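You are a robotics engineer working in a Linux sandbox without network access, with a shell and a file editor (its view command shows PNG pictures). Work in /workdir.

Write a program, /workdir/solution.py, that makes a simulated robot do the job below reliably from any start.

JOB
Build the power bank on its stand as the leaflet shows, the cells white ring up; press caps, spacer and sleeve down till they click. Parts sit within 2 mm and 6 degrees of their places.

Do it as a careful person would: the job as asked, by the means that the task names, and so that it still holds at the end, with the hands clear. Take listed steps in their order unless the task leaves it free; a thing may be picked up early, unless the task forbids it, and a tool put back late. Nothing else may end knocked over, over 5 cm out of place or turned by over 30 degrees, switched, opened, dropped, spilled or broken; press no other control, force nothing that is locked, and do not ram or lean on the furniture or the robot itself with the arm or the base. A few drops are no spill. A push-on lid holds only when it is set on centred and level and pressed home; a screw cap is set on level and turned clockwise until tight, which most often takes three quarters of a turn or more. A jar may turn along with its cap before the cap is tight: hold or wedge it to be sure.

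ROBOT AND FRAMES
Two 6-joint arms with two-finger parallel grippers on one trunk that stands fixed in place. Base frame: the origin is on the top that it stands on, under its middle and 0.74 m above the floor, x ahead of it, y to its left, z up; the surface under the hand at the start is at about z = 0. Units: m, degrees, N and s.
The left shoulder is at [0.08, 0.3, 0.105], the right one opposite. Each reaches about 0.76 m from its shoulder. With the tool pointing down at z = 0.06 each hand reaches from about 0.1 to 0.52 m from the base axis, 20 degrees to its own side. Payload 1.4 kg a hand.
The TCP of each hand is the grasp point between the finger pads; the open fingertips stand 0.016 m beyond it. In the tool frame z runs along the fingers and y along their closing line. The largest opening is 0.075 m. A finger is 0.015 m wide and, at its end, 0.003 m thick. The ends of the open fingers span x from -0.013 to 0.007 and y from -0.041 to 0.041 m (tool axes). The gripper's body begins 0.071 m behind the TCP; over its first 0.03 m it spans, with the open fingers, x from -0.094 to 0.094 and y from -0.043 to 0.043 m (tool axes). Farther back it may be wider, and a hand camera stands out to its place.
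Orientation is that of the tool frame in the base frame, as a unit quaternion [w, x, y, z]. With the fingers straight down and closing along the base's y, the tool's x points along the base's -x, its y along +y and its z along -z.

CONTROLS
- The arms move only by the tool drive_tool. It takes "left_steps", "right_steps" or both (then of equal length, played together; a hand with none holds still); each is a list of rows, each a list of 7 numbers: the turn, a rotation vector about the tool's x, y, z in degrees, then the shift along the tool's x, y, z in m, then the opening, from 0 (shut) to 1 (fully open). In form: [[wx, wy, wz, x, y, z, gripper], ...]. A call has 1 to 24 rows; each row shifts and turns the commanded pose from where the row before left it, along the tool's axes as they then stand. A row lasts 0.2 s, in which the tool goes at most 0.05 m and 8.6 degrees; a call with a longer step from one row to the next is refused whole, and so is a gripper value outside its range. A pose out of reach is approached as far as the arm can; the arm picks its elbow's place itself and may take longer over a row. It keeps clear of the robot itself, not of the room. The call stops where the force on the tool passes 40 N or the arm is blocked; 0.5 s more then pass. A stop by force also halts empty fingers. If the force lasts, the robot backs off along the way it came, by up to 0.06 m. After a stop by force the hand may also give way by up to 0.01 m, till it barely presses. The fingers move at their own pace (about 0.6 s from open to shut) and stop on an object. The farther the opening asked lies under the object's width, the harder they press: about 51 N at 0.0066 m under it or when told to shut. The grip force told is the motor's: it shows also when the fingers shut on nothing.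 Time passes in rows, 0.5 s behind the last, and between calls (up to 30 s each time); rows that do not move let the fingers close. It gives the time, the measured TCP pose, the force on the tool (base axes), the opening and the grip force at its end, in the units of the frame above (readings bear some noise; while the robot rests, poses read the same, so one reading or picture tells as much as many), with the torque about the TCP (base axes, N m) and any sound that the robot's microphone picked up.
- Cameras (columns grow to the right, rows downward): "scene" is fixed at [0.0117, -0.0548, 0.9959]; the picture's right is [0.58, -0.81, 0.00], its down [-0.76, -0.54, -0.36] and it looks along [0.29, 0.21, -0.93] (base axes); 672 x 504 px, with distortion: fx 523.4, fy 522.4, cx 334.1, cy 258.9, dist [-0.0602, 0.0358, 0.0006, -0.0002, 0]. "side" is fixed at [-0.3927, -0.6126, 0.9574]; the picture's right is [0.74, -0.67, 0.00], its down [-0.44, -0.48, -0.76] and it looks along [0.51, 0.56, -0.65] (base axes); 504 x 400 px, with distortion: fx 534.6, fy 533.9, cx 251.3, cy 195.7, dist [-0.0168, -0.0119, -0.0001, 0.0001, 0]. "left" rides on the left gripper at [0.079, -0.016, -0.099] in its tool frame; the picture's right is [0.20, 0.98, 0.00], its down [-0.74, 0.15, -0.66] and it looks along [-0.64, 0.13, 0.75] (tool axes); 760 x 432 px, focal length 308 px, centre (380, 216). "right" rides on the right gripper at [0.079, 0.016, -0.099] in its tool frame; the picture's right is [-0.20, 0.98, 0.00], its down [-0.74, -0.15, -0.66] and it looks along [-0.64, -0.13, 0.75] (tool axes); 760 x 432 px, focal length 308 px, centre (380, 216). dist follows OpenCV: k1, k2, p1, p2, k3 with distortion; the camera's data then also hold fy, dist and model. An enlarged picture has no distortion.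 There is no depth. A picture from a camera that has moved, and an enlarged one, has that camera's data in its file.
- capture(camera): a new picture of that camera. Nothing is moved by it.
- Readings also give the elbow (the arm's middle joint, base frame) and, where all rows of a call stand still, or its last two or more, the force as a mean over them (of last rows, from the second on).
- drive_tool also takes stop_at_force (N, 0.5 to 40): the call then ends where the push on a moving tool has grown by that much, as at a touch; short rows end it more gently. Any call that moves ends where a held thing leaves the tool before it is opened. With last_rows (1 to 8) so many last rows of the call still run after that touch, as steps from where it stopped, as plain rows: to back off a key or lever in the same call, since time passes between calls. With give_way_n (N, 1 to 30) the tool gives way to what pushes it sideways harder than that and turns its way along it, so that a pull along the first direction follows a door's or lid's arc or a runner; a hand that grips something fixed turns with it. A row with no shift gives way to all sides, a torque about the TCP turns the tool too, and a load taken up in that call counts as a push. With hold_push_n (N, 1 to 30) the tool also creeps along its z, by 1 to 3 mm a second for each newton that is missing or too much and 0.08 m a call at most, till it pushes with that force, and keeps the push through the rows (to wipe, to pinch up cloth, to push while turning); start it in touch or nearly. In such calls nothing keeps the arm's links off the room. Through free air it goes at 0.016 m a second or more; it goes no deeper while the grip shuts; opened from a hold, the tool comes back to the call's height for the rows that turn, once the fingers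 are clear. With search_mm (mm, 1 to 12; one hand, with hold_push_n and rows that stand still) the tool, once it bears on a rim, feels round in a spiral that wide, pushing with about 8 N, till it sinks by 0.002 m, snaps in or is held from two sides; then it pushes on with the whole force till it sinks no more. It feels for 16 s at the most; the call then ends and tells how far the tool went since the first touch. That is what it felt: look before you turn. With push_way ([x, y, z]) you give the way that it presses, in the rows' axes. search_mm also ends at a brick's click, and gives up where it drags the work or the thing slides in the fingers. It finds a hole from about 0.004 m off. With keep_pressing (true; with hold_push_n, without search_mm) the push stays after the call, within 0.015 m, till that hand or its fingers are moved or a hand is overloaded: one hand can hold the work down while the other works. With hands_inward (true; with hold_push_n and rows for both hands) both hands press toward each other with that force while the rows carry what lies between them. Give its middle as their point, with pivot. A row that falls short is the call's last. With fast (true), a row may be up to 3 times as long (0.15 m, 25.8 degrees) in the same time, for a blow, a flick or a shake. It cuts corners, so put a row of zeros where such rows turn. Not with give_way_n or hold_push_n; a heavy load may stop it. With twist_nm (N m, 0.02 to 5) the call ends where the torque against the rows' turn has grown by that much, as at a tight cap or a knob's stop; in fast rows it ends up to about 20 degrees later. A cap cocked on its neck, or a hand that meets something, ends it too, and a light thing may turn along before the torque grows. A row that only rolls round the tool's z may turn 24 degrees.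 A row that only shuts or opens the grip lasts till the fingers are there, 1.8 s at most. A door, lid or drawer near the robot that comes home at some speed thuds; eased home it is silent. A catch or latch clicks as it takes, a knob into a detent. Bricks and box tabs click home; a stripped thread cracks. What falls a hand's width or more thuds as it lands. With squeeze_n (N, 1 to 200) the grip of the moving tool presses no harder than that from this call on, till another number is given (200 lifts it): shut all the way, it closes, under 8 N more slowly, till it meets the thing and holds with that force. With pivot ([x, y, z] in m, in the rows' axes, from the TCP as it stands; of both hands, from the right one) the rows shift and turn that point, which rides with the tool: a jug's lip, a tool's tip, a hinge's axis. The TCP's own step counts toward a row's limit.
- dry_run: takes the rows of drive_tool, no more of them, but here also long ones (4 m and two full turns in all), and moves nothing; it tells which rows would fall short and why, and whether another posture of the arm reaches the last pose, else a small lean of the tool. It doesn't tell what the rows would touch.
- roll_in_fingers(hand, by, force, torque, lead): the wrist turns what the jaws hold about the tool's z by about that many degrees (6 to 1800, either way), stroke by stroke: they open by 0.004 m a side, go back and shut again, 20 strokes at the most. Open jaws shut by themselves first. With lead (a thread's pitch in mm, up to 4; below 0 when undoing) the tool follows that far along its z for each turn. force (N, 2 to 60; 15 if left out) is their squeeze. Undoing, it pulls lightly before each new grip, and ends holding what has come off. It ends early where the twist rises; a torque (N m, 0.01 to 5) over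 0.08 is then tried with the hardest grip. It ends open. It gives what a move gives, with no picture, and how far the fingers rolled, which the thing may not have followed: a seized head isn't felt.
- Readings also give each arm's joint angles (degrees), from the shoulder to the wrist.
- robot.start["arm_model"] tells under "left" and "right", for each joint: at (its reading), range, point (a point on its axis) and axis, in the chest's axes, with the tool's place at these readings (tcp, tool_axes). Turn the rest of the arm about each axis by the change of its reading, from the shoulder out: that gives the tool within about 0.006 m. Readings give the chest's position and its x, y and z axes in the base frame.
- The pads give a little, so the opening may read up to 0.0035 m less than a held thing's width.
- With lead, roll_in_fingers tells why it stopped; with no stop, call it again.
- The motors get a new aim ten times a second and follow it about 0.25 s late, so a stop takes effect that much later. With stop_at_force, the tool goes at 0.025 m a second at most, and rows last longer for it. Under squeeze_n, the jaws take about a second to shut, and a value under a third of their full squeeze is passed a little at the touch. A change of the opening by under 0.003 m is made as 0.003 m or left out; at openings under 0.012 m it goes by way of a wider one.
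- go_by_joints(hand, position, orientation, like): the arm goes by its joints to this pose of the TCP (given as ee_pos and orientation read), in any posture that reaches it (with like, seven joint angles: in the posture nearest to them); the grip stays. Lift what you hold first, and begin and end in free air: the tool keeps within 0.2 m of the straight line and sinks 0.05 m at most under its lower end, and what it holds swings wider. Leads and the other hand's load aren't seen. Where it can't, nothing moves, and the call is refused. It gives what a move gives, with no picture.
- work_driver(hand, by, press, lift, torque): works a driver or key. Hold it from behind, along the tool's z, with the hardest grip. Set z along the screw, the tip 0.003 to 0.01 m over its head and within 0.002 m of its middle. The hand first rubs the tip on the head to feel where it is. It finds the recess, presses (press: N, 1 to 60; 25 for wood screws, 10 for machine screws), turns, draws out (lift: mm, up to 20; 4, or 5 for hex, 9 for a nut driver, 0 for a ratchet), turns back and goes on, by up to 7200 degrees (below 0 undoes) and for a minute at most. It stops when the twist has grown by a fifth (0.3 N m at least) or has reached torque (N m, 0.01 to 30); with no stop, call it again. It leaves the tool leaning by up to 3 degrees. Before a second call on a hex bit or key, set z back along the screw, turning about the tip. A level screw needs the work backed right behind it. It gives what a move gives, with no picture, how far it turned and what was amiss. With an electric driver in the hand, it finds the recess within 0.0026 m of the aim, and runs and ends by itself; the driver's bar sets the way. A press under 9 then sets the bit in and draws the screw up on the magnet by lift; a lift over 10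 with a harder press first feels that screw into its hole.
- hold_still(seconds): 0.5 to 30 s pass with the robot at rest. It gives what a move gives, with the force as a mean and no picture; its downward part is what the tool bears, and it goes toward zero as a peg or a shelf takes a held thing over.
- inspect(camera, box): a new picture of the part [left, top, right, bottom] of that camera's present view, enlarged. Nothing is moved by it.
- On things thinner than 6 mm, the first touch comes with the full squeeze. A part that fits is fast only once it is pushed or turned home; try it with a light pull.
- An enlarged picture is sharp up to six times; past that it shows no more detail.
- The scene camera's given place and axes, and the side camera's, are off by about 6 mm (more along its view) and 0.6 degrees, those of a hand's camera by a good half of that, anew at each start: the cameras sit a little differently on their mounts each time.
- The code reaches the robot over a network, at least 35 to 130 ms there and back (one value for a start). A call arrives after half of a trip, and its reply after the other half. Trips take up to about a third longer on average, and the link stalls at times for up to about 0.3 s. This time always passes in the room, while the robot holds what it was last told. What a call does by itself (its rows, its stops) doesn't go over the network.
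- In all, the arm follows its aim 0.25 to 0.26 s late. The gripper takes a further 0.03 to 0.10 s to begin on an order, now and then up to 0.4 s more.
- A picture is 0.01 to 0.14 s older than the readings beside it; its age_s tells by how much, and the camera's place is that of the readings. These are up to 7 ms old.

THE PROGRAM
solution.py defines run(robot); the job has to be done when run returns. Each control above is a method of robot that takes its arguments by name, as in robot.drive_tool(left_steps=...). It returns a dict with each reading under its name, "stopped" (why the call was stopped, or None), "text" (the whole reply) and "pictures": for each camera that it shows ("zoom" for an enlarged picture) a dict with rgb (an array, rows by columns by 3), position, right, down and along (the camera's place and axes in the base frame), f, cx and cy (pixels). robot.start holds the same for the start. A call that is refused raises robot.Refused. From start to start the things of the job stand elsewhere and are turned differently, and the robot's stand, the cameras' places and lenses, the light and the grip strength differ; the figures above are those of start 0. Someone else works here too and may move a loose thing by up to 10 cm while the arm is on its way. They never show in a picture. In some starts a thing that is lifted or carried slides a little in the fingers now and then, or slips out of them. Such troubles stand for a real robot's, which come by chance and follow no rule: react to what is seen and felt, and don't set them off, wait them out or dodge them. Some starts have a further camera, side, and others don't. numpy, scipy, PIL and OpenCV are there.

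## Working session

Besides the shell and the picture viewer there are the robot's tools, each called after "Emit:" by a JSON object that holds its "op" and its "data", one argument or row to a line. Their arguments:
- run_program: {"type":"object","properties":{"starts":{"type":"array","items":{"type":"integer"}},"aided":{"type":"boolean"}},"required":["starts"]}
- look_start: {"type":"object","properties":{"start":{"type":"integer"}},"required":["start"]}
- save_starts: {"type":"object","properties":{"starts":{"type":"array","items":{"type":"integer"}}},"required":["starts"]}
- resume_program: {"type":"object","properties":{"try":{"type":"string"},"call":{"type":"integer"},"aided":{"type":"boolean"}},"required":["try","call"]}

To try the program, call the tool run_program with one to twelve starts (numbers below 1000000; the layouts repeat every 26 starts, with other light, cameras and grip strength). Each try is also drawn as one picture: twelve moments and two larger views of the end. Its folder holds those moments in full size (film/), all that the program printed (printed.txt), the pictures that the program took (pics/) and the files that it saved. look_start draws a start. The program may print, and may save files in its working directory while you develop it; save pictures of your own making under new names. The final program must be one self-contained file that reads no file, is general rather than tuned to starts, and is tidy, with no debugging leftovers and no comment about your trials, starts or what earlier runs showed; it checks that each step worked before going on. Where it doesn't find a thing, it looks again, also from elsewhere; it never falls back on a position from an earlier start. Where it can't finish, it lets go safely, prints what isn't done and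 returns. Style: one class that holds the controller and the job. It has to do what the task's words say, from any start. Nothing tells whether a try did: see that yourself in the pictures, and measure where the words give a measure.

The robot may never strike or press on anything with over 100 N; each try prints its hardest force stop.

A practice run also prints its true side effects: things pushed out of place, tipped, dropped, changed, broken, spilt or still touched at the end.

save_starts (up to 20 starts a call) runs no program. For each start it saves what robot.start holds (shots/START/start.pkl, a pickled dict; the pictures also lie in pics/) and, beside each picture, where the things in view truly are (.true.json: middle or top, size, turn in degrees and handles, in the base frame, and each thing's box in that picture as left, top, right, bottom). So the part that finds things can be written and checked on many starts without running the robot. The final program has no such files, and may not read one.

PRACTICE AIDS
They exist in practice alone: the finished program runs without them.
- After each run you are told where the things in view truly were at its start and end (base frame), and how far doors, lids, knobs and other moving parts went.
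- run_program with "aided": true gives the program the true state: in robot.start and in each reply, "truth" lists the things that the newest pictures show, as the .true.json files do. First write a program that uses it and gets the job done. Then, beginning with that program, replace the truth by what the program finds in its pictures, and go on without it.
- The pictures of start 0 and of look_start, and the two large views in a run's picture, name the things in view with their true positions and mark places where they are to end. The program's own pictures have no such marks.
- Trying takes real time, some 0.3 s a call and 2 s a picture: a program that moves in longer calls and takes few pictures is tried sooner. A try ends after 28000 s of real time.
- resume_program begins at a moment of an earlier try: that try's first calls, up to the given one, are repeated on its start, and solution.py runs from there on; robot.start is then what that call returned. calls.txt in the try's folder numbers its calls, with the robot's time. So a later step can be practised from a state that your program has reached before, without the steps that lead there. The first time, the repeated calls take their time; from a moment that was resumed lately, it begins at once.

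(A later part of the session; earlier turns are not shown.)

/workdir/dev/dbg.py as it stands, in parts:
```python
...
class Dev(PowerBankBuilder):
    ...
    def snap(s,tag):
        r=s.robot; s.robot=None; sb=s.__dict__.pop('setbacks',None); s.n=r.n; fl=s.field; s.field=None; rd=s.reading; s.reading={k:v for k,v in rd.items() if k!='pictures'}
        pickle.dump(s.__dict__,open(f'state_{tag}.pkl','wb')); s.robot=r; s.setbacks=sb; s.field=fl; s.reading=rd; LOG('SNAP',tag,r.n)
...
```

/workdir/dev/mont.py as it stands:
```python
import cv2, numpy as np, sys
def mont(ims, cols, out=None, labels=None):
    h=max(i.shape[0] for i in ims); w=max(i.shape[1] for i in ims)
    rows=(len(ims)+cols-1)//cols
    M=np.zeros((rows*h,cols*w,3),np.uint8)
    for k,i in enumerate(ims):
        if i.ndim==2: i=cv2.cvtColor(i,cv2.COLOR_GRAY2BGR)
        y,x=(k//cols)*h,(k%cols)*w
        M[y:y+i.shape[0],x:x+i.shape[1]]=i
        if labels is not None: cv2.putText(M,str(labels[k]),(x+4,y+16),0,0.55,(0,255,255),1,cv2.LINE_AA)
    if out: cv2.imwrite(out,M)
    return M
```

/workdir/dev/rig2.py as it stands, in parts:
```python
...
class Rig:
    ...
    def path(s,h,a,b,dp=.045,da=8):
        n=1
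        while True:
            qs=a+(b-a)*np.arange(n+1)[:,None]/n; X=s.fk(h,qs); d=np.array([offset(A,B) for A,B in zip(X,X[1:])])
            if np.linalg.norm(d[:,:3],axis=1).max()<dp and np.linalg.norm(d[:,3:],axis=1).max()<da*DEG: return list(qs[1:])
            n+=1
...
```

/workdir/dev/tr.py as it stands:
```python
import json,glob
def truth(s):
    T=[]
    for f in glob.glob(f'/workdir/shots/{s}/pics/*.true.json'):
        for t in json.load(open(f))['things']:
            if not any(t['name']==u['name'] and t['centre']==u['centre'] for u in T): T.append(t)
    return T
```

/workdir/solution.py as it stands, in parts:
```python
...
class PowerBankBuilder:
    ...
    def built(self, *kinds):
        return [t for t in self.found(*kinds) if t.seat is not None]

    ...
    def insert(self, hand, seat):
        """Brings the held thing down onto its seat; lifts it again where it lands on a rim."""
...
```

```bash
cd /workdir && sed -n 1,430p src/g_class.py
```

```text
class Trouble(Exception):
    """A step has not worked."""


class PowerBankBuilder:
    """Keeps one Kalman estimate of the arms' errors, the cameras and the parts, and builds by it."""

    def __init__(self, robot):
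        self.robot, self.reading = robot, robot.start
        self.cov, self.nodes = np.zeros((0, 0)), []
        self.hands = [self.new_hand(name) for name in BASES]
        self.scene = self.new_camera('scene', None, spread(7, 7, 12, 0.7, 0.7, 0.7))
        self.things = [self.new_node(kind, None, None, np.eye(6), shape=MODELS[kind], part=PARTS[kind], seat=None,
                                     last=None, tried=[], strayed=False) for kind in SEARCH_ORDER]
        self.stand, self.ribs = self.things[0], []
        self.stand.seat = np.eye(4)
        self.heights = np.full(COLUMNS.shape[:2], np.inf)
        self.cards, self.bins = np.zeros((2, *COLUMNS.shape[:2]), bool)
        self.field, self.clicked, self.failures, self.attempt, self.caution = None, False, [], None, CAUTION
        self.troubles = np.zeros(len(self.things), int)
        self.setbacks = (Trouble, robot.Refused, ValueError)

    # ------------------------------------------------------------ the estimate

    def new_node(self, kind, parent, pose, cov, **more):
        node = Record(kind=kind, parent=parent, pose=pose, slot=slice(len(self.cov), len(self.cov) + len(cov)), **more)
        self.cov = block_diag(self.cov, cov)
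        self.nodes.append(node)
        return node

    def new_hand(self, name):
        """A hand's errors are a lasting offset and a passing play for each joint."""
        hand = self.new_node('hand', None, None, np.diag(np.r_[OFFSETS, np.full(6, PLAY)] ** 2), name=name,
                             base=BASES[name], error=np.zeros((2, 6)), read=self.joints(name), sag=np.zeros(6),
                             friction=FRICTION, lag_cov=np.tile(np.diag([0.5 * DEG, 0.15 * DEG]) ** 2, (6, 1, 1)),
                             opening=OPEN, held=None, anchored=False)
        hand.aim = hand.read
        hand.camera = self.new_camera(name, hand, spread(4, 4, 4, 0.4, 0.4, 0.4))
        return hand

    def new_camera(self, name, parent, cov):
        picture = self.robot.start['pictures'][name]
        gain = table_gain(picture['rgb'])
        return self.new_node('camera', parent, inv(self.pose(parent)) @ camera_pose(picture), cov, name=name,
                             gain=np.ones(3) if gain is None else gain, f=picture['f'],
                             centre=np.array([picture['cx'], picture['cy']]),
                             size=np.array(picture['rgb'].shape[1::-1]))

    def pose(self, node):
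        if node is None:
            return np.eye(4)
        if node.kind == 'hand':
            return forward(node.base, node.read + node.error.sum(0))
        return self.pose(node.parent) @ node.pose

    def rates(self, node):
        """How a node moves, in its own axes, with each error of the estimate."""
        if node is None:
            return np.zeros((6, len(self.cov)))
        rates = self.rates(node.parent)
        if node.kind == 'hand':
            rates[:, node.slot] = np.tile(jacobian(node.base, node.read + node.error.sum(0)), 2)
        else:
            rates = adjoint(inv(node.pose)) @ rates
            rates[:, node.slot] += np.eye(6)
        return rates

    def relative(self, a, b):
        """The pose of b in the axes of a, and its rates."""
        Z = inv(self.pose(a)) @ self.pose(b)
        return Z, self.rates(b) - adjoint(inv(Z)) @ self.rates(a)

    def doubt(self, a, b):
        """How far from its estimate b may well be, as seen from a."""
        H = self.relative(a, b)[1][:3]
        return np.sqrt(np.trace(H @ self.cov @ H.T))

    def update(self, H, information, pull):
        PH = self.cov @ H.T
        gain = PH @ np.linalg.inv(np.eye(len(H)) + information @ H @ PH)
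        self.cov = self.cov - gain @ information @ PH.T
        self.cov = (self.cov + self.cov.T) / 2
        change = gain @ pull
        for node in self.nodes:
            if node.kind == 'hand':
                node.error = node.error + change[node.slot].reshape(2, 6)
            elif node.pose is not None:
                node.pose = nudge(node.pose, change[node.slot])

    def expect(self, a, b, X, *sigma):
        """Takes it as measured that b has the pose X in the axes of a."""
        Z, H = self.relative(a, b)
        information = np.linalg.inv(spread(*sigma))
        self.update(H, information, information @ offset(Z, X))

    def restart(self, node, parent, pose, cov):
        node.parent, node.pose = parent, pose
        self.cov[node.slot], self.cov[:, node.slot] = 0, 0
        self.cov[node.slot, node.slot] = cov

    def redefine(self, node, parent, pose, H):
        T = np.eye(len(self.cov))
        T[node.slot] = H
        node.parent, node.pose, self.cov = parent, pose, T @ self.cov @ T.T

    def attach(self, node, parent):
        self.redefine(node, parent, *self.relative(parent, node))

    def loosen(self, node, cov):
        self.cov[node.slot, node.slot] += cov

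    def found(self, *kinds):
        return [t for t in self.things if t.pose is not None and (not kinds or t.kind in kinds)]

    def distance(self, thing, points):
        return prism_distance(self.pose(thing), thing.shape.high, thing.shape.rounding, points)

    def others(self, thing):
        """All that the thing, or the fingers that take it, may come up against."""
        return [other for other in self.found() + self.ribs if other is not thing]

    def floor(self, thing):
        """The height of the broad surface under the thing: the table, the card with the ribs or the stand's base."""
        X = self.pose(thing)
        under, lowest = apply(X, thing.shape.middle) * [1, 1, 0], apply(X, thing.shape.corners)[:, 2].min()
        if self.distance(self.stand, under + MM * EZ) < 0:
            return self.stand.shape.high[2] * (lowest > self.stand.shape.high[2] - 3 * MM)
        share = np.average(self.cards, weights=np.exp(-np.linalg.norm(FEET - under, axis=2) / 0.004))
        return CARD_HEIGHT * (share > 0.05 and lowest > CARD_HEIGHT * (1 - share))

    def built(self, *kinds):
        return [t for t in self.found(*kinds) if t.seat is not None]

    # ------------------------------------------------------------ seeing

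    def photograph(self, camera, things=()):
        """All of a camera's view, or the part of it that shows the given things."""
        low, high = np.zeros(2), camera.size
        if things:
            where = np.vstack([pixels(camera, apply(self.relative(camera, t)[0], t.shape.corners)) for t in things])
            where = np.clip(where, 0, camera.size)
            share = np.max((np.ptp(where, axis=0) + 40) / camera.size)
            half = camera.size / 2 * np.clip(share, 0.25 if camera.parent else 0.17, 1)
            middle = np.clip((where.min(0) + where.max(0)) / 2, half, camera.size - half)
            low, high = middle - half, middle + half
        picture = self.robot.inspect(camera=camera.name, box=np.r_[low, high].tolist())['pictures']['zoom']
        gain = table_gain(picture['rgb'])
        camera.gain = camera.gain if gain is None else gain
        return Record(image=picture['rgb'] * camera.gain.astype(np.float32), f=picture['f'], camera=camera,
                      centre=np.array([picture['cx'], picture['cy']]) - 0.5,
                      fingers=[(inv(camera.pose), jaws(self.width(camera.parent)), 1.0 * MM)] if camera.parent else [])

    def overview(self):
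        """A sharp view from the scene camera."""
        whole = self.robot.capture(camera='scene')['pictures']['scene']
        tile = self.scene.size / 3
        boxes = [np.clip(np.r_[tile * at - 3, tile * np.add(at, 1) + 3], 0, np.tile(self.scene.size, 2))
                 for at in itertools.product(range(3), repeat=2)]
        view = mosaic(whole, [self.robot.inspect(camera='scene', box=b.tolist())['pictures']['zoom'] for b in boxes], 3)
        view.camera, view.fingers = self.scene, []
        self.loosen(self.scene, spread(0.5, 0.5, 0.5, 0.03, 0.03, 0.03))
        return view

    def kept(self, view):
        """Ties a hand's view to the place where it was taken, so that it still serves after the hand has moved."""
        node = self.new_node('camera', view.camera, np.eye(4), STILL)
        self.attach(node, None)
        view.camera = node
        return view

    def blockers(self, view, thing, Z):
        """The fingers and the things that may stand before the given one in the view."""
        def extent(X, shape):
            middle = apply(X, (shape.low + shape.high) / 2)
            return unit(middle), np.arcsin(min(np.linalg.norm(shape.high - shape.low) / 2 / np.linalg.norm(middle), 1))

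        way, size = extent(Z, thing.shape)
        blockers, to_camera = list(view.fingers), inv(self.pose(view.camera))
        aloft = thing.parent is not None or apply(self.pose(thing), thing.shape.corners)[:, 2].min() > 0.008
        for other in self.found():
            Y = to_camera @ self.pose(other)
            other_way, other_size = extent(Y, other.shape)
            beneath = other is self.stand and aloft or (other.kind, thing.kind) == ('foot cap', 'plate')
            if other is not thing and not beneath and way @ other_way > np.cos(size + other_size):
                blockers.append((Y, other.shape, 0.5 * MM))
        return blockers

    def absorb(self, view, thing, fit):
        Z, H = self.relative(view.camera, thing)
        slop = spread(0.1, 0.1, 0.15, 0.3, 0.3, 100) if thing.kind == 'cell' else spread(0.1, 0.1, 0.15, 0.2, 0.1, 0.1)
        soften = np.linalg.inv((5 if thing.kind in ('stand', 'holder') else 1) * np.eye(6) + fit.information @ slop)
        self.update(H, soften @ fit.information, soften @ (fit.information @ offset(Z, fit.pose) + fit.pull))

    def mistaken(self, thing, X):
        """Whether another part of the thing's kind is known to be at the pose X."""
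        middles = [apply(self.pose(t), t.shape.middle) for t in self.found(thing.kind) if t is not thing]
        return any(np.linalg.norm(middle - apply(X, thing.shape.middle)) < 0.008 for middle in middles)

    def measure(self, view, thing, moved):
        """The fit of a thing in the view, where enough of it shows."""
        Z, H = self.relative(view.camera, thing)
        if not np.any(inside(view, pixels(view, apply(Z, thing.shape.corners)))):
            return None
        prior = 1.5 * (H @ self.cov @ H.T + moved) + spread(0.4, 0.4, 0.4, 0.3, 0.3, 0.3)
        shape = thing.shape if self.pose(thing)[2, 2] > 0.7 else FALLEN_MODELS[thing.kind]
        fit = fit_pose(view, Z, shape, prior, self.blockers(view, thing, Z))
        self.note('observe', view, thing, Z, fit, fit is not None and fit.match > 0.6)
        if fit and self.mistaken(thing, self.pose(view.camera) @ fit.pose):
            return None
        if fit and np.trace(prior[:3, :3]) > 0.016 ** 2:
            return fit if fit.match + min(fit.share, 0.75) / 2 > 1.13 else None
        return fit if fit and (fit.share >= 0.15 or fit.count >= 25 and fit.match > 0.8) else None

    def observe(self, view, thing, least=0.6, moves=(STILL,)):
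        """Corrects the estimate by how the thing shows in the view, and tells whether it does. It may have
        moved by any of the given spreads, but a wider one has to fit clearly better than a plausible narrow one."""
        best = None
        for moved in moves:
            fit = self.measure(view, thing, moved) if least < 1 else None
            if fit and fit.match >= least:
                best, least = (fit, moved), fit.match - 0.15 * (fit.surprise > 30)
            least += 0.1
        if best:
            self.loosen(thing, best[1])
            self.absorb(view, thing, best[0])
        return best is not None

    def seek(self, view, thing):
        """Observes, from many guesses, a thing so near the camera that its outline changes much with its place."""
        Z = self.relative(view.camera, thing)[0]
        guesses = np.random.default_rng(0).multivariate_normal(np.zeros(6), spread(4, 4, 4, 1, 1, 1), 12)
        blockers, prior = self.blockers(view, thing, Z), spread(3, 3, 3, 1.5, 1.5, 1.5)
        fits = [fit_pose(view, nudge(Z, guess), thing.shape, prior, blockers) for guess in guesses]
        if fits := [fit for fit in fits if fit and fit.share > 0.3 and fit.match > 0.75]:
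            self.absorb(view, thing, max(fits, key=lambda fit: fit.match))

    def study_fingers(self, hand):
        """Finds where the camera sits on the hand, from the fingertips in its view."""
        shape = jaws(self.width(hand))
        tips = self.new_node('tips', hand, np.eye(4), STILL, shape=model(shape.bodies[:2]))
        for things in ([], [tips]):
            view = self.photograph(hand.camera, things)
            Z, H = self.relative(hand.camera, hand)
            fit = fit_pose(view, Z, shape, 1.5 * H @ self.cov @ H.T + spread(0.3, 0.3, 0.3, 0.1, 0.1, 0.1))
            if fit and fit.match > 0.85:
                self.absorb(view, hand, fit)

    def read_label(self, view, sleeve):
        """Gives the sleeve the axes in which its label, a little nearer to the top end, fits best."""
        Z = self.relative(view.camera, sleeve)[0]
        fits = [fit_pose(view, Z @ end, sleeve.shape, spread(2, 2, 2, 1, 1, 1), view.fingers) for end in ENDS]
        self.note('label', [fit and round(fit.match, 2) for fit in fits])
        self.relabel(sleeve, ENDS[np.argmax([fit.match if fit else 0 for fit in fits])])

    def read_ends(self, views, cell):
        """Turns the cell's axes over where its white ring shows at the other end, and tells whether it does."""
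        upright, overturned = (sum(cell_end(view, self.relative(view.camera, cell)[0] @ twin) for view in views)
                               for twin in cell.part.twins)
        self.note('ends', upright, overturned)
        if overturned > upright:
            self.relabel(cell, cell.part.twins[1])
        return overturned > upright

    def candidates(self, view, thing):
        """Fits of the thing at the places where its colour shows, each with a score."""
        eye, part, shape = self.pose(view.camera), thing.part, thing.shape
        rests = part.rests if thing.kind == 'sleeve' else [part.waits]
        found = []
        for rest in rests:
            upright = rest[2, 2] > 0.7
            spin = 0.01 if thing.kind == 'cell' and upright else 5
            sigma = (5, 5, 7, 0.7, 0.7, spin) if view.camera is self.scene else (6, 6, 10, 2.5, 2.5, spin)
            places = likely_places(coarsened(view), eye, thing.kind, rest, SEARCH_ORDER.count(thing.kind) + 3)
            for X in (place @ flip @ rest for place in places for flip in FLIPS[:2 - upright]):
                if self.taken(X, shape):
                    continue
                if fit := fit_pose(view, inv(eye) @ X, shape, level_spread(X, *sigma), view.fingers):
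                    found.append(Record(view=view, fit=fit, place=X, score=fit.match * min(1, fit.share / 0.7)))
        return found

    def taken(self, X, shape):
        """Whether a known thing or the robot itself is where the shape would be."""
        middle = apply(X, (shape.low + shape.high) / 2)
        return (any(self.distance(t, middle) < 0.012 for t in self.found())
                or any(prism_distance(Y, (r, r, height), r, middle) < 0.003 for Y, r, height in FIXTURES))

    def search(self, views):
        """Looks for the missing things in the views."""
        options, unseen = {}, []
        for thing in (t for t in self.things if t.pose is None and t.last is None):
            if thing.kind not in options:
                good = [c for view in views for c in self.candidates(view, thing) if c.score > 0.62]
                options[thing.kind] = sorted(good, key=lambda c: c.score + 0.1 * (c.view.camera is self.scene))
            while options[thing.kind] and thing.pose is None:
                best = options[thing.kind].pop()
                eye = self.pose(best.view.camera)
                X = eye @ best.fit.pose
                way = X[:3, 3] - eye[:3, 3]
                rest = flat(*(eye[:3, 3] + way * (best.place[2, 3] - eye[2, 3]) / way[2]),
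                            yaw_of(X @ inv(best.place))) @ frame(best.place[:3, :3])
                if not self.taken(rest, thing.shape):
                    self.restart(thing, None, rest, STILL)
                    self.unsure(thing, 40, 2.5 if thing.kind == 'bridge' else 0.4, 0.3, 10)
                    self.absorb(best.view, thing, best.fit)
                    self.note('adopt', best.view, thing, best.fit.pose, best.fit, True)
                    if thing.part.waits[2, 3] > CARD_HEIGHT:
                        self.ribs.append(self.new_node('rib', thing, inv(thing.part.waits), STILL, shape=RIB))
                        self.attach(self.ribs[-1], None)
                        self.field = None
                    unseen += [(v, thing) for v in views if v is not best.view and not self.observe(v, thing, 0.85)]
        for view, thing in unseen:
            self.observe(view, thing, 0.7)

    def carve(self, view):
        """Notes as free whatever the view looks through on its way to the table or a known thing."""
        eye = self.pose(view.camera)
        coarse = coarsened(view)
        ground = cleaned(coloured(coarse, 'table', 'card'), 3)
        for thing in self.found():
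            if view.camera is self.scene or thing.part.thin:
                ground |= silhouette(coarse, inv(eye) @ self.pose(thing), thing.shape, 0.006)
        ground = cv2.morphologyEx(ground, cv2.MORPH_CLOSE, np.ones((7, 7), np.uint8))
        self.heights = np.minimum(self.heights, free_heights(coarse, eye, ground > 0))
        if view.camera is self.scene:
            self.cards |= lookup(coarse, coloured(coarse, 'card'), apply(inv(eye), FEET))
            self.bins |= lookup(coarse, coloured(coarse, 'bin'), apply(inv(eye), FEET))
        for thing in self.found():
            under = self.distance(thing, FEET + EZ * apply(self.pose(thing), thing.shape.middle)[2]) < 0.012
            self.heights[under], self.bins[under] = 0, False
        self.field = None

    def chart(self, views):
        """Adds the views whose places are well known to the map of the room."""
        for view in views:
            if self.doubt(view.camera, self.stand) < 0.008:
                self.carve(view)
        self.cards, self.bins = solid(self.cards), solid(self.bins)

    def all_views(self):
        return [self.kept(self.photograph(hand.camera)) for hand in self.hands] + [self.overview()]

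    def views_from(self, left, right, roll):
        """What all cameras see with the folded arms swung outward and their wrists rolled by so many degrees."""
        for hand, outward in zip(self.hands, (left, right)):
            self.park(hand, outward, roll)
        return self.all_views()

    def all_found(self):
        return all(thing.pose is not None for thing in self.things if thing.kind != 'holder')

    def survey(self):
        """Folds the arms and finds the parts and the free room; swings them outward only once that is known."""
        views = []
        for hand in self.hands:
            outward = hand.read[0] * np.sign(hand.base[1])
            self.anchor(hand)
            self.move(hand, [self.stance(hand, outward, 0, 0.32, 10), self.stance(hand, outward)])
            self.study_fingers(hand)
        for stations in SURVEYS:
            for inward, roll in np.multiply(stations, DEG):
                for hand in self.hands:
                    self.move(hand, [self.stance(hand, -inward, roll)])
                views += self.all_views()
            self.search(views)
            if self.all_found():
                break
        if self.stand.pose is None:
            raise Trouble('the stand is not in sight')
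        self.chart(views)
        for lookout in LOOKOUTS[:4]:
            if not self.all_found():
                self.search(views := self.views_from(*lookout))
                self.chart(views)

    # ------------------------------------------------------------ things that have fallen or were moved

    def miss(self, thing):
        """Notes that a thing is no longer where it was."""
        thing.last = apply(self.pose(thing), thing.shape.middle)
        self.note('LOST', thing, thing.last)
        thing.pose, thing.seat, thing.strayed = None, None, True

    def gone(self, view, thing):
        """Whether bare ground shows in the view where the thing should be."""
        shown = silhouette(coarsened(view), self.relative(view.camera, thing)[0], thing.shape, 0)
        bare = coloured(coarsened(view), 'table', 'card')[shown]
        return len(bare) > 50 and bare.mean() > (0.7 if thing.part.thin and thing.part.seats else 0.35)

    def sights(self, views, thing):
        """Each view with its camera's pose and its votes for the missing thing. Known things of a like colour
        don't count for it, nor do the bright rims, contacts and labels of the others for a pale thing."""
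        alike = next((kinds for kinds in LOOKALIKES if thing.kind in kinds), [thing.kind])
        others = [(self.pose(other), other) for other in self.found() if other is not thing]
        known = [(apply(X, other.shape.corners), True) for X, other in others if other.kind in alike]
        if 'spacer' in alike:
            known += [(apply(X, points), True) for X, other in others for points, _ in other.shape.bodies[1:]]
            known += [(apply(X, points), False) for X, other in others for points, _ in other.shape.loops]
        sights = []
        for view in views:
            eye, coarse = self.pose(view.camera), coarsened(view)
            patches = [(apply(inv(eye), points), filled) for points, filled in known]
            if 'fingers' in alike:
                patches += [(apply(X, points), True) for X, fingers, _ in view.fingers for points, _ in fingers.bodies]
            votes = colour_votes(coarse, thing.kind, covered(coarse, patches, 0.003), coarse.f / eye[2, 3])
            sights.append((coarse, eye, votes))
        return sights

    def close_views(self, thing):
        """Takes a hand to two places over the thing, from which it sees two sides of it at a slant. A look
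        doesn't count where it has shown the thing to be elsewhere."""
        eyes = np.array([(PEEKS @ hand.camera.pose)[:, :3, 3] for hand in self.hands])
        costs = excess(52 * DEG - np.arccos(unit(eyes)[..., 2]), (5 if thing.kind == 'dust cap' else 15) * DEG)
        costs += 3 * (np.linalg.norm(PEEKS[:, :3, 3], axis=1) > 0.1)
        costs += 3 * min(len(thing.tried), 3) * np.random.default_rng(len(thing.tried)).random(costs.shape)
        seen = 0
        for _ in range(6):
            middle = apply(self.pose(thing), thing.shape.middle) + EZ * 0.3 * max(thing.shape.high[2] - 0.02, 0)
            X, lines = frame(p=middle) @ PEEKS, middle + np.multiply.outer(np.linspace(0.1, 0.6, 10), eyes)
            screened = np.any([self.distance(t, lines) < 0.008 for t in self.found() if t is not thing], (0, 1))
            facing = np.abs(unit(eyes) @ self.pose(thing)[:3, 2])
            edge_on = excess(0.4 - facing, 0.15) * (thing.kind in ('plate', 'board'))
            total = self.crowding(X, 0, self.strain(X, 0) + costs + 15 * screened + edge_on, [], OPEN, 0.01)
            if total.min() > 70 or seen == 2:
                break
            h, k = np.unravel_index(total.argmin(), total.shape)
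            hand, alike = self.hands[h], np.exp(-np.sum((eyes - eyes[h, k]) ** 2, -1) / 0.09 ** 2)
            hand.opening = OPEN
            self.park(self.mate(hand))
```

```bash
cd /workdir && sed -n 430,820p src/g_class.py
```

```text
            self.park(self.mate(hand))
            try:
                self.travel(hand, self.posture(hand, X[k]))
            except Trouble:
                costs[h] += 30 * alike[h] ** 4
                continue
            costs += 30 * alike
            costs[1 - h] += 5
            yield hand
            seen += np.linalg.norm(apply(self.pose(thing), thing.shape.middle) - middle) < 0.05
        if not seen:
            raise Trouble('a place cannot be seen from close by')

    def supported(self, thing, X):
        """Whether there is room for the thing at the pose X, and anything for it to rest on."""
        if room_distance(self.room(), apply(X, thing.shape.middle)[None] + 0.02 * EZ) < -0.005:
            return False
        points = placed(X, load_balls(np.eye(4), thing.shape))
        gaps = [self.distance(other, points).min() for other in self.others(thing)]
        return points[:, 2].min() < 0.022 or min(gaps) < 0.012

    def identify(self, thing, poses, views):
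        """Gives the thing the pose that explains the most edges in the views: one of the given ones, either way
        up, or a rest on a level surface or on a seat at their place. In doubt it rests, and upright."""
        def suppose(X, tilt):
            A = adjoint(shift(*thing.shape.middle) @ frame(X[:3, :3].T))
            self.restart(thing, None, X, A @ spread(4, 4, 4, tilt, tilt, 5) @ A.T)

        def rated(X, tilt):
            suppose(X, tilt)
            option = Record(pose=X, tilt=tilt, fitted=X, match=0, least=1, score=0)
            favour = (1.2 if X[2, 2] > 0.7 else 1) * (1.1 if tilt == 1 else 1)
            for view in views:
                if fit := self.measure(view, thing, STILL):
                    option.score += fit.count * max(2 * fit.match - 1, 0) * favour
                    option.least = min(option.least, fit.match)
                    if (match := fit.match * min(fit.share / 0.6, 1)) > option.match:
                        option.match, option.fitted = match, self.pose(view.camera) @ fit.pose
            return option

        twins, seats = thing.part.twins, [self.pose(self.stand) @ seat for seat in self.free_seats(thing.part)[::2]]
        rests, lowest = laid(thing.part, poses[0]), apply(poses[0], thing.shape.corners)[:, 2].min()
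        rests += [shift(z=lowest) @ X for X in rests if lowest > 8 * MM]
        rests += [X for X in seats if np.linalg.norm(apply(X - poses[0], thing.shape.middle)) < 0.015]
        options = [rated(X @ twin, 6) for X in poses for twin in twins] + [rated(X, 1) for X in rests]
        for option in sorted(options, key=lambda option: option.score)[-2:]:
            options += [rated(option.fitted @ twin, 3) for twin in twins]
        self.note('identify', thing, ' '.join('%d%s:%d/%d' % (tilt_of(o.pose) / DEG, 'r' * (o.tilt == 1), o.score, o.match * 100) for o in options))
        best = max(options, key=lambda option: option.score)
        suppose(best.pose, best.tilt)
        tinted = any(np.sum(votes[silhouette(view, inv(eye) @ best.fitted, thing.shape, 0)] - 0.4) > 0
                     for view, eye, votes in self.sights(views, thing))
        if best.match < 0.7 or best.least < 0.55 or not tinted or not self.supported(thing, best.fitted):
            return False
        if not any([self.observe(view, thing) for view in views]):
            return False
        if thing.kind == 'cell':
            self.read_ends(views, thing)
        X = self.pose(thing)
        gap = apply(X, thing.shape.corners)[:, 2].min() - self.floor(thing)
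        if gap < 3 * MM:
            self.update(X[2:3, :3] @ self.rates(thing)[:3], np.eye(1) / (0.5 * MM) ** 2, [-gap / (0.5 * MM) ** 2])
        return True

    def leads(self, thing, views):
        """Rough poses of the missing thing: first the least tried, and of those the ones near its last place."""
        def best(region):
            likely = likely_poses(sights, thing.shape, thing.part.rests, region, 0.05)
            return [X for X, merit in likely[:3] if merit > 0.06]

        def tries(X, places):
            return sum(np.linalg.norm((apply(X, thing.shape.middle) - place)[:2]) < 0.03 for place in places)

        sights, everywhere = self.sights(views, thing), np.c_[BENCH, [0, 0.03 + self.stack_height()]]
        poses, before = best(everywhere), len(thing.tried)
        if thing.last is not None:
            near = np.clip(thing.last + [[-0.13, -0.13, -1], [0.13, 0.13, 0.02]], *everywhere)
            poses = (best(near) or [shift(*thing.last[:2])]) + poses
        for X in sorted(poses, key=lambda X: tries(X, thing.tried)):
            middle = apply(X, thing.shape.middle)
            fresh = tries(X, thing.tried) < 3 and not tries(X, thing.tried[before:])
            if fresh and room_distance(self.room(), middle[None] + 0.04 * EZ) > 0:
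                self.note('rough', thing, middle)
                yield X
                thing.tried.append(middle)

    def examine(self, thing, X, views):
        """Looks from close by whether the thing lies near the pose X."""
        shape, wide, close = thing.shape, [], []
        self.restart(thing, None, X, STILL)
        region = np.c_[apply(X, shape.middle)[:2] + [[-0.08], [0.08]], [0, 0.03 + self.stack_height()]]
        for hand in self.close_views(thing):
            wide.append(self.kept(self.photograph(hand.camera)))
            for other in self.found():
                nearby = other.kind in ('stand', 'holder') or self.distance(other, apply(X, shape.middle)) < 0.08
                if nearby and other is not thing and (other.parent is None or other.part.snaps):
                    self.observe(wide[-1], other, 0.8)
            poses = likely_poses(self.sights(wide + views, thing), shape, thing.part.rests, region, 0.004)[:3]
            if poses[0][1] > 0.03:
                self.restart(thing, None, poses[0][0], STILL)
            close.append(self.kept(self.photograph(hand.camera, [thing])))
        self.note('closeup', thing, wide, close, views, [X for X, _ in poses])
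        return self.identify(thing, [X for X, _ in poses], close[-2:])

    def track_down(self, thing, views):
        """Finds a thing that may lie anyhow: roughly by its colour, then by its edges."""
        for X in self.leads(thing, views):
            try:
                if self.examine(thing, X, views):
                    thing.last = None
                    return
            except Trouble as trouble:
                print(f'{thing.kind}: {trouble}')
                self.let_go()
            thing.pose = None

    def in_place(self, thing, overview):
        """Whether a fitted part still sits in its seat, as far as the overview or else a look from close by shows."""
        if self.observe(overview, thing, 0.8):
            return True
        absent = False
        for hand in self.close_views(thing):
            self.observe(self.photograph(hand.camera), self.stand, 0.7, (STILL, SHOVE))
            fit = self.measure(self.photograph(hand.camera, [thing]), thing, STILL)
            if fit and fit.share >= 0.3:
                if fit.match > 0.6:
                    return True
                absent = True
        return not absent

    def uppermost(self):
        """The fitted parts that only rest in their seats, kind by kind from the top down."""
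        layers = [self.built(kind) for kind in reversed(PARTS) if self.built(kind)]
        return list(itertools.takewhile(lambda things: things[0].part.seats and not things[0].part.snaps, layers))

    def stack_height(self):
        return max(t.seat[2, 3] + t.shape.high[2] for t in self.built())

    # ------------------------------------------------------------ moving

    def joints(self, name):
        angles = np.array(self.reading[name + '_joint angles'])[[0, 1, 3, 4, 5, 6]]
        return (angles - [0, 0, 90, 0, 90, 0]) * SIGNS[name] * DEG

    def width(self, hand):
        return self.reading[hand.name + '_width']

    def take_reading(self, reading):
        """A joint that has turned has a new play, and its offset has changed a little."""
        self.reading = reading
        self.clicked |= 'snap' in reading['text']
        for hand in self.hands:
            read = self.joints(hand.name)
            travel, hand.read = np.abs(read - hand.read), read
            stays = np.exp(-travel / (0.6 * DEG))
            keep = np.ones(len(self.cov))
            keep[hand.slot] = np.r_[np.ones(6), stays]
            self.cov *= np.outer(keep, keep)
            hand.error[1] *= stays
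            drift = DRIFT ** 2 * (travel + 0.5 * travel[1:4].sum())
            self.loosen(hand, np.diag(np.r_[drift, PLAY ** 2 * (1 - stays ** 2)]))

    def anchor(self, hand):
        """Makes the present pose the commanded one, from which all rows are counted."""
        aim = hand.read
        X = forward(hand.base, aim)
        quaternion, angles = Rotation.from_matrix(X[:3, :3]).as_quat(), self.reading[hand.name + '_joint angles']
        self.take_reading(self.robot.go_by_joints(hand=hand.name, position=X[:3, 3].tolist(),
                                                  orientation=np.roll(quaternion, 1).tolist(), like=list(angles)))
        hand.aim, hand.anchored = aim, True

    def send(self, hand, aims, **options):
        """Leads the arm's command through the given joint angles. Close to the robot's body it asks first."""
        path = [hand.aim]
        for goal in aims:
            splits = (np.linspace(path[-1], goal, count) for count in itertools.count(2))
            path += list(next(split for split in splits if np.all(strides(hand.base, split) <= 1.05))[1:])
        for first in range(0, len(path) - 1, 24):
            stretch = np.array(path[first:first + 25])
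            rows = {hand.name + '_steps': [[*(d[3:] / DEG).tolist(), *d[:3].tolist(), hand.opening / OPEN]
                                           for d in steps(hand.base, stretch)]}
            close = hand.anchored and body_room(hand, stretch).min() < 0.015
            if close and 'fall short' in self.robot.dry_run(**rows)['text']:
                self.caution = min(self.caution + CAUTION, 4 * CAUTION)
                raise Trouble(f'the {hand.name} arm would meet the robot')
            self.take_reading(self.robot.drive_tool(**rows, **options))
            if self.reading['stopped'] or 'out of reach' in self.reading['text']:
                hand.aim, hand.anchored = hand.read, False
                for holder in self.hands:
                    if holder.held and f'{holder.name} hand): the held thing left' in self.reading['text']:
                        self.lose(holder)
                raise Trouble(f'the {hand.name} arm was stopped: {self.reading["stopped"] or "out of reach"}')
            hand.aim = stretch[-1]

    def follow(self, hand, goals, scatter=2.0, **options):
        """Leads each joint through the goals, ahead of them by the angle that its friction takes. What is
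        missed at the end corrects the tracked command and the friction, unless scatter is None (in touch)."""
        goals = np.array(goals)
        still = np.abs(goals - hand.read).max(0) < 0.06 * DEG
        aims, at, side, run, total = [], hand.read, np.zeros(6), np.zeros(6), 0
        for goal in goals:
            way = np.where(still | (np.abs(goal - at) < 1e-6), side, np.sign(goal - at))
            run, total = np.abs(goal - at) + run * (way == side), total + np.abs(goal - at).max()
            at, side = goal, way
            aims.append(np.clip(goal + hand.sag + hand.friction * side, *LIMITS))
        trail = np.array([hand.aim] + aims)
        try:
            self.send(hand, aims, **options)
            if scatter and strides(hand.base, [hand.read, goals[-1]]).max() > 0.8:
                hand.anchored = False
                raise Trouble(f'the {hand.name} arm is blocked')
        except Trouble:
            if 'left the tool' not in self.reading['text']:
                self.send(hand, trail[max(np.abs(trail - hand.read).sum(1).argmin() - 1, 0)::-1])
            raise
        hand.lag_cov += np.diag([0.2 * DEG, 0.12 * DEG]) ** 2 * total
        if scatter and self.push(hand) < TOUCH:
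            rates = np.c_[np.ones(6), side] * (run > 0.8 * DEG)[:, None]
            PH = np.einsum('jab,jb->ja', hand.lag_cov, rates)
            gain = PH / (np.sum(PH * rates, 1) + (scatter * SCATTER) ** 2)[:, None]
            change = gain * np.clip(goals[-1] - hand.read, -2 * DEG, 2 * DEG)[:, None]
            hand.lag_cov -= gain[:, :, None] * PH[:, None]
            hand.sag = np.clip(hand.sag + change[:, 0], -3.5 * DEG, 3.5 * DEG)
            hand.friction = np.clip(hand.friction + change[:, 1], 0.3 * FRICTION, 2 * FRICTION)

    def move(self, hand, stops, pace=1.0, **options):
        """Turns the joints to each stop in turn, easing in and out."""
        goals = [hand.read]
        for stop in stops:
            count = int(strides(hand.base, np.linspace(goals[-1], stop, 5)).sum(0).max() * 1.6 / pace) + 2
            goals += list(goals[-1] + np.outer(eased(count), stop - goals[-1]))
        self.follow(hand, goals[1:], **options)

    def glide(self, hand, X, speed=0.03, start=None, **options):
        """Takes the tool along a straight line to the pose X, from where it is or else from the given start."""
        start = self.pose(hand) if start is None else start
        d = offset(start, X)
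        count = int(max(np.linalg.norm(d[:3]), 0.15 * np.linalg.norm(d[3:])) / speed / 0.2) + 3
        self.follow(hand, [self.posture(hand, nudge(start, t * d)) for t in eased(count)], **options)

    def approach(self, hand, goal):
        """Brings the joints that are off the goal to it, slowly and always from the same side."""
        back = BACK * (np.abs(goal - hand.read) > 1e-9)
        start = np.maximum(goal - back, LIMITS[0])
        count = 3 + int(np.abs(start - hand.read).max() / (3 * DEG))
        self.follow(hand, [*(hand.read + np.outer(eased(count), start - hand.read)),
                           *(goal + np.outer(np.linspace(1, 0, 10) ** 2, start - goal))], 1.0)

    def lower(self, hand, X, within, short=4 * MM):
        """Takes the tool straight down to the pose X, and mends its height with the shoulder. It may stop
        short by so much where it meets something."""
        self.glide(hand, X, 0.02)
        for _ in range(7):
            miss = offset(X, self.pose(hand))
            self.note('lowered', miss)
            high = self.pose(hand)[2, 3] - X[2, 3]
            if self.push(hand) > TOUCH:
                if high < short:
                    return
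                self.send(hand, [hand.read + hand.sag])
                self.rise(hand, 0.02)
                raise Trouble(f'the {hand.name} fingers have landed on something')
            if abs(miss[0]) > 3.5 * MM or abs(miss[1]) > 2.5 * MM:
                self.glide(hand, frame(p=0.008 * upward(X)) @ X)
                self.glide(hand, X, 0.01)
            elif abs(high) > within:
                self.approach(hand, hand.read + SHOULDER_ONLY * high / self.reach(hand))
            else:
                return

    def reach(self, hand):
        """The shoulder's lever."""
        return np.linalg.norm(self.pose(hand)[:2, 3] - hand.base[:2]) - SHOULDER[0]

    def give(self, hand):
        """How far the command has to lie under what the tool bears on for a push of a few newtons."""
        return np.clip(0.07 * self.reach(hand) ** 2, 0.004, 0.012)

    def grip(self, hand, opening, **options):
        hand.opening = float(np.clip(opening, 0, OPEN))
        self.send(hand, [hand.aim], **options)

    def posture(self, hand, X):
        """The joint readings that bring the tool to the pose X, or as near to it as they can. Where a joint
        is at its limit, the place of the fingertips counts for more than their direction."""
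        inward = unit((hand.base - X[:3, 3]) * [1, 1, 0] - EZ * max(X[2, 3] - 0.2, 0))
        while np.isnan(q := inverse(hand.base, X)).any():
            X = frame(p=0.01 * inward) @ X
            if not inward @ (hand.base - X[:3, 3]) > 0:
                raise Trouble('a pose is out of reach')
        error, weights = hand.error.sum(0), np.diag([1, 1, 1, 0.03, 0.03, 0.03]) @ adjoint(shift(z=-TIP))
        low, high = np.maximum(LIMITS[0] + DEG + error, np.minimum(q, STRETCHED)), LIMITS[1] - DEG + error
        for _ in range(0 if np.all(q == q.clip(low, high)) else 4):
            q = q.clip(low, high)
            A = weights @ jacobian(hand.base, q) * ((q > low) & (q < high))
            q = q + np.linalg.solve(A.T @ A + 1e-4 * np.eye(6), A.T @ weights @ offset(forward(hand.base, q), X))
        return q.clip(low, high) - error

    def stance(self, hand, outward, roll=0, radius=0.2, lean=3):
        """The folded arm, its hand over everything on the table, swung outward and with its wrist rolled."""
        side = np.sign(hand.base[1])
        X = flat(*hand.base, side * outward) @ shift(radius, 0, 0.165) @ turn(EY, -lean * DEG) @ DOWN
        return inverse(hand.base, X) - side * roll * np.eye(6)[5]

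    def room(self):
        """The distance field. On a card that holds none of the parts there may be things too small for the map."""
        if self.field is None:
            foreign = self.cards & np.all([self.distance(rib, FEET) > 0.08 for rib in self.ribs], 0)
            self.field = distance_field(np.maximum(self.heights, 0.025 * foreign), self.bins)
        return self.field

    def clearance(self, hand, q, near=(), width=None):
        """The room that the arm has to spare in each posture. The fingers may touch the near things. With
        a width, it is that of the empty hand, so wide open, when the other arm is out of the way."""
        q, carried = np.nan_to_num(q), hand_balls(hand, width or max(hand.opening, self.width(hand)))
        if hand.held and not width:
            carried = np.vstack([carried, load_balls(hand.held.pose, hand.held.shape)])
        centres, radii, spare = arm_balls(hand.base, q + hand.error.sum(0), carried)
        gaps = np.minimum(room_distance(self.room(), centres) + 0.005, centres[..., 2] + 0.01 * (radii < 0.004))
        for X, radius, height in FIXTURES:
            own = (np.arange(len(radii)) >= len(carried)) & np.allclose(X[:3, 3], hand.base)
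            apart = prism_distance(X, (radius, radius, height), radius, centres)
            gaps = np.minimum(gaps, apart - np.minimum(radii, 0.015) + own)
        for thing in self.found() + self.ribs:
            if all(thing is not h.held for h in self.hands):
                exempt = (radii < 0.015) * any(thing is t for t in near)
                topples = thing.kind == 'cell' and thing.parent is None and abs(thing.pose[2, 2]) > 0.7
                gaps = np.minimum(gaps, self.distance(thing, centres) + exempt - 3 * MM * topples)
        if not width:
            mate = self.mate(hand)
            for centre, radius, _ in zip(*arm_balls(mate.base, mate.read + mate.error.sum(0), ROUGH_HAND)):
                gaps = np.minimum(gaps, np.linalg.norm(centres - centre, axis=-1) - radius - 0.02)
        return np.minimum((gaps - radii - spare).min(-1), body_room(hand, q + hand.sag) - self.caution)

    def mate(self, hand):
        return self.hands[hand is self.hands[0]]

    def route(self, hand, goal):
        """Stops on a clear way to the goal: lifted and drawn in as far as the things on the way demand."""
        def lifted(q):
            X = forward(hand.base, q + hand.error.sum(0))
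            inward = unit((hand.base - X[:3, 3]) * [1, 1, 0])
            room = max(np.linalg.norm(X[:2, 3] - hand.base[:2]) - 0.2, -0.1)
            stops = [self.posture(hand, frame(p=EZ * up + inward * min(back, room)) @ X)
                     for up in (0.03, 0.06, 0.1, 0.15, 0.2) for back in (0, 0.06, 0.14, 0.3) if back < 2 * up]
            return [q] + [stop for stop in stops if abs(stop[0] - q[0]) < 50 * DEG]

        ends = np.array([hand.read, goal])
        poses, slim = forward(hand.base, ends), np.minimum(self.clearance(hand, ends), 0.02)

        def spare(a, b):
            q = np.linspace(a, b, int(np.abs(b - a).max() / (4 * DEG)) + 3)
            away = np.linalg.norm((forward(hand.base, q)[:, None] - poses) * [0.05, 0.05, 0.05, 1], axis=(2, 3))
            wanted = np.minimum(slim - 0.003 + 0.12 * away, 0.022).min(1)
            return min((self.clearance(hand, q) - wanted).min(), 0)

        def length(a, b):
            return np.abs((b - a) * [2, 3, 2, 1, 1, 0.7]).max() + 0.1 * (a is not b)

        starts, finishes = ([(q, spare(end, q) if k else 0) for k, q in enumerate(lifted(end))] for end in ends)
        ways = sorted(itertools.product(starts, finishes), key=lambda w: (
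            length(starts[0][0], w[0][0]) + length(w[0][0], w[1][0]) + length(w[1][0], finishes[0][0])))
        best, stops = -np.inf, None
        for (a, room_a), (b, room_b) in ways:
            if min(room_a, room_b) > best and (room := min(room_a, room_b, spare(a, b))) > best:
                best, stops = room, [a, b, goal]
            if best == 0:
                break
        self.note('route', hand, best, stops)
        return [q for q, before in zip(stops, [hand.read] + stops) if np.abs(q - before).max() > 1e-9], best

    def travel(self, hand, goal):
        if not hand.anchored and self.clearance(hand, hand.read) > 0.008:
            self.anchor(hand)
        stops, room = self.route(hand, goal)
        if room < -0.015:
            raise Trouble(f'the {hand.name} arm has no clear way')
        if stops:
            self.move(hand, stops, 0.3 if room < -0.004 else 0.8 if hand.held else 1.0)

    def park(self, hand, outward=60, roll=0):
        """Folds the arm and swings it outward by so many degrees, or as near to that as there is room."""
        stances = np.array([self.stance(hand, a * DEG, roll * DEG) for a in np.linspace(outward, 0, 5)])
        best = stances[np.minimum(self.clearance(hand, stances, width=OPEN), 0.03).argmax()]
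        if np.abs(best - hand.read).max() > 3 * DEG:
            self.travel(hand, best)
```

```bash
cd /workdir && cat > dev/sol_peek2.py <<'E'
import numpy as np, cv2
def run(robot):
    s = robot.capture(camera='scene')
    p = s['pictures']['scene']
    for t in s.get('truth') or []:
        if 'foot' in t['name'] or 'stand' in t['name']:
            print({k: v for k, v in t.items() if k != 'box'})
    d = np.array([0.24, 0.30, 0.02]) - p['position']
    z = d @ p['along']; u = p['cx'] + p['f'] * (d @ p['right']) / z; v = p['cy'] + p['f'] * (d @ p['down']) / z
    im = robot.inspect(camera='scene', box=[u - 80, v - 60, u + 80, v + 60])['pictures']['zoom']['rgb']
    cv2.imwrite('peek.png', im[..., ::-1])
E
cp dev/sol_peek2.py solution.py; sed -n 36,50p runs/077_start255/calls.txt
```

```text
36 17.1 s inspect
37 43.4 s drive_tool
38 49.0 s drive_tool
39 50.1 s drive_tool
40 50.2 s inspect
41 51.7 s drive_tool
42 51.8 s inspect
43 53.8 s drive_tool
44 56.6 s drive_tool
45 58.4 s drive_tool
46 63.3 s drive_tool
47 64.3 s drive_tool
48 65.0 s go_by_joints
49 68.1 s drive_tool
50 68.2 s inspect
```

Emit:
{"op": "resume_program", "data": {
  "try": "077_start255",
  "call": 50,
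  "aided": true
}}

```text
start 255: the program ran to its end; ended at 68 s after 2 calls; force stops 0; side effects: none; picture: runs/078_start255/film.png
truly, at the start (base frame, m): steel assembly stand middle [0.232, 0.281, 0.009], turned 172.0 degrees; copper contact plate middle [0.298, 0.466, 0.015], turned -100.0 degrees; purple round cell middle [0.054, 0.069, 0.033], turned 85.0 degrees; purple round cell middle [0.1, -0.079, 0.033], turned 6.0 degrees; purple round cell middle [0.367, 0.304, 0.033], turned 6.0 degrees; purple round cell middle [0.489, 0.0, 0.033], turned -167.0 degrees; purple round cell middle [0.422, 0.188, 0.033], turned -131.0 degrees; red cell bridge middle [0.427, 0.295, 0.008], turned 70.0 degrees; green charger board middle [0.408, 0.448, 0.018], turned -100.0 degrees; black foot cap middle [0.243, 0.476, 0.018], turned -100.0 degrees; white cell spacer middle [0.157, 0.092, 0.011], turned -6.0 degrees; blue metal sleeve middle [0.424, 0.026, 0.043], turned -83.0 degrees; grey top cap middle [0.44, 0.168, 0.004], turned 47.0 degrees; orange dust cap middle [0.18, 0.135, 0.005], turned 46.0 degrees; orange dust cap middle [0.241, -0.032, 0.005], turned -23.0 degrees; teal phone back middle [0.324, -0.29, 0.031], turned -90.0 degrees
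truly, at the end (base frame, m): steel assembly stand middle [0.232, 0.281, 0.009], turned 172.0 degrees; copper contact plate middle [0.298, 0.466, 0.015], turned -100.0 degrees; purple round cell middle [0.054, 0.069, 0.033], turned 85.0 degrees; purple round cell middle [0.1, -0.079, 0.033], turned 6.0 degrees; purple round cell middle [0.367, 0.304, 0.033], turned 6.0 degrees; purple round cell middle [0.489, 0.0, 0.033], turned -167.0 degrees; purple round cell middle [0.422, 0.188, 0.033], turned -131.0 degrees; red cell bridge middle [0.427, 0.295, 0.008], turned 70.0 degrees; green charger board middle [0.408, 0.448, 0.018], turned -100.0 degrees; black foot cap middle [0.261, 0.275, 0.023], turned -161.0 degrees; white cell spacer middle [0.157, 0.092, 0.011], turned -6.0 degrees; blue metal sleeve middle [0.424, 0.026, 0.043], turned -83.0 degrees; grey top cap middle [0.44, 0.168, 0.004], turned 47.0 degrees; orange dust cap middle [0.18, 0.135, 0.005], turned 46.0 degrees; orange dust cap middle [0.241, -0.032, 0.005], turned -23.0 degrees; long parts board middle [0.326, 0.462, 0.007], turned -100.0 degrees
{'name': 'steel assembly stand', 'centre': [0.232, 0.281, 0.009], 'size': [0.15, 0.08, 0.018], 'yaw': 172.0, 'tilt': 0, 'foot_top_z': [0.0, 0.018]}
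{'name': 'black foot cap', 'centre': [0.261, 0.275, 0.023], 'size': [0.113, 0.029, 0.01], 'yaw': -161.0, 'tilt': 0, 'foot_top_z': [0.018, 0.028]}
```

```bash
cd /workdir && cat > dev/sol_short.py <<'E'
import sys; sys.path.insert(0,'/workdir/dev')
from dbg import *
class Short(Dev):
    def wanted(s): return super().wanted()[:1] if len(s.built()) < 3 else []
    def build(s): s.snap('survey'); s.troubles += 8; super().build()
def run(robot):
    Short(robot).run()
E
cp dev/sol_short.py solution.py; cat dev/lib.py | head -30
```

```text
import glob,pickle,time,sys
import linecache
_src=''.join(open(_f).read() for _f in sorted(glob.glob('/workdir/src/*.py'))); linecache.cache['ALL']=(len(_src),None,_src.splitlines(True),'ALL'); exec(compile(_src,'ALL','exec'))
np.set_printoptions(precision=3,suppress=True,linewidth=200)
from mont import mont
from tr import truth
KIND={'steel assembly stand':'stand','black foot cap':'foot cap','copper contact plate':'plate','white cell spacer':'spacer','purple round cell':'cell','red cell bridge':'bridge','green charger board':'board','blue metal sleeve':'sleeve','grey top cap':'top cap','orange dust cap':'dust cap'}
def rpose(r,h):
    w,x,y,z=r[h+'_orientation']; return frame(Rotation.from_quat([x,y,z,w]).as_matrix(),r[h+'_ee_pos'])
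def mkview(c,gain=None):
    g=table_gain(c['rgb']) if gain is None else gain
    if g is None: g=np.ones(3,np.float32)
    return Record(image=c['rgb'].astype(np.float32)*g.astype(np.float32),f=c['f'],centre=np.array([c['cx'],c['cy']])-.5,pose=camera_pose(c),gain=g)
def draw(v,items,k=1,gamma=1):
    im=(255*np.clip(v.image[...,::-1]/255,0,1)**gamma).astype(np.uint8)
    if k!=1: im=cv2.resize(im,None,fx=k,fy=k,interpolation=cv2.INTER_CUBIC)
    im=np.ascontiguousarray(im)
    for it in items:
        X,sh=it[:2]; P=outline(v,X,sh,4/k,it[2] if len(it)>2 else ())[0]
        for p in np.round((pixels(v,apply(X,P))+.5)*k-.5).astype(int): im[p[1],p[0]]=(0,255,255)
    return im
def cropat(v,X,im,half,k=1):
    c=pixels(v,X[:3,3])*k; return cv2.getRectSubPix(im,(2*half[0],2*half[1]),(float(round(c[0])),float(round(c[1]))))
def tpose(t):
    k=KIND[t['name']]; x,y,z=t['centre']
    if k=='sleeve' and t['foot_top_z'][1]-t['foot_top_z'][0]<.05:
        return flat(x,y,.0147,t['yaw']*DEG)@turn(EX,np.pi/2)@shift(z=-.043)
    return flat(x,y,t['foot_top_z'][0],t['yaw']*DEG)
```

Emit:
{"op": "run_program", "data": {
  "starts": [255],
  "aided": true
}}

```text
start 255: the program ran to its end; ended at 132 s after 117 calls; force stops 0; side effects: none; picture: runs/079_start255/film.png
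truly, at the start (base frame, m): steel assembly stand middle [0.232, 0.281, 0.009], turned 172.0 degrees; copper contact plate middle [0.298, 0.466, 0.015], turned -100.0 degrees; purple round cell middle [0.054, 0.069, 0.033], turned 85.0 degrees; purple round cell middle [0.1, -0.079, 0.033], turned 6.0 degrees; purple round cell middle [0.367, 0.304, 0.033], turned 6.0 degrees; purple round cell middle [0.489, 0.0, 0.033], turned -167.0 degrees; purple round cell middle [0.422, 0.188, 0.033], turned -131.0 degrees; red cell bridge middle [0.427, 0.295, 0.008], turned 70.0 degrees; green charger board middle [0.408, 0.448, 0.018], turned -100.0 degrees; black foot cap middle [0.243, 0.476, 0.018], turned -100.0 degrees; white cell spacer middle [0.157, 0.092, 0.011], turned -6.0 degrees; blue metal sleeve middle [0.424, 0.026, 0.043], turned -83.0 degrees; grey top cap middle [0.44, 0.168, 0.004], turned 47.0 degrees; orange dust cap middle [0.18, 0.135, 0.005], turned 46.0 degrees; orange dust cap middle [0.241, -0.032, 0.005], turned -23.0 degrees; teal phone back middle [0.324, -0.29, 0.031], turned -90.0 degrees
truly, at the end (base frame, m): steel assembly stand middle [0.232, 0.281, 0.009], turned 172.0 degrees; copper contact plate middle [0.232, 0.282, 0.021], turned 172.0 degrees; purple round cell middle [0.054, 0.069, 0.033], turned 85.0 degrees; purple round cell middle [0.1, -0.079, 0.033], turned 6.0 degrees; purple round cell middle [0.367, 0.304, 0.033], turned 6.0 degrees; purple round cell middle [0.489, 0.0, 0.033], turned -167.0 degrees; purple round cell middle [0.422, 0.188, 0.033], turned -131.0 degrees; red cell bridge middle [0.427, 0.295, 0.008], turned 70.0 degrees; green charger board middle [0.408, 0.448, 0.018], turned -100.0 degrees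; black foot cap middle [0.232, 0.281, 0.019], turned 172.0 degrees; white cell spacer middle [0.157, 0.092, 0.011], turned -6.0 degrees; blue metal sleeve middle [0.424, 0.026, 0.043], turned -83.0 degrees; grey top cap middle [0.44, 0.168, 0.004], turned 47.0 degrees; orange dust cap middle [0.18, 0.135, 0.005], turned 46.0 degrees; orange dust cap middle [0.241, -0.032, 0.005], turned -23.0 degrees; long parts board middle [0.326, 0.462, 0.007], turned -100.0 degrees
All parts are fitted.
```

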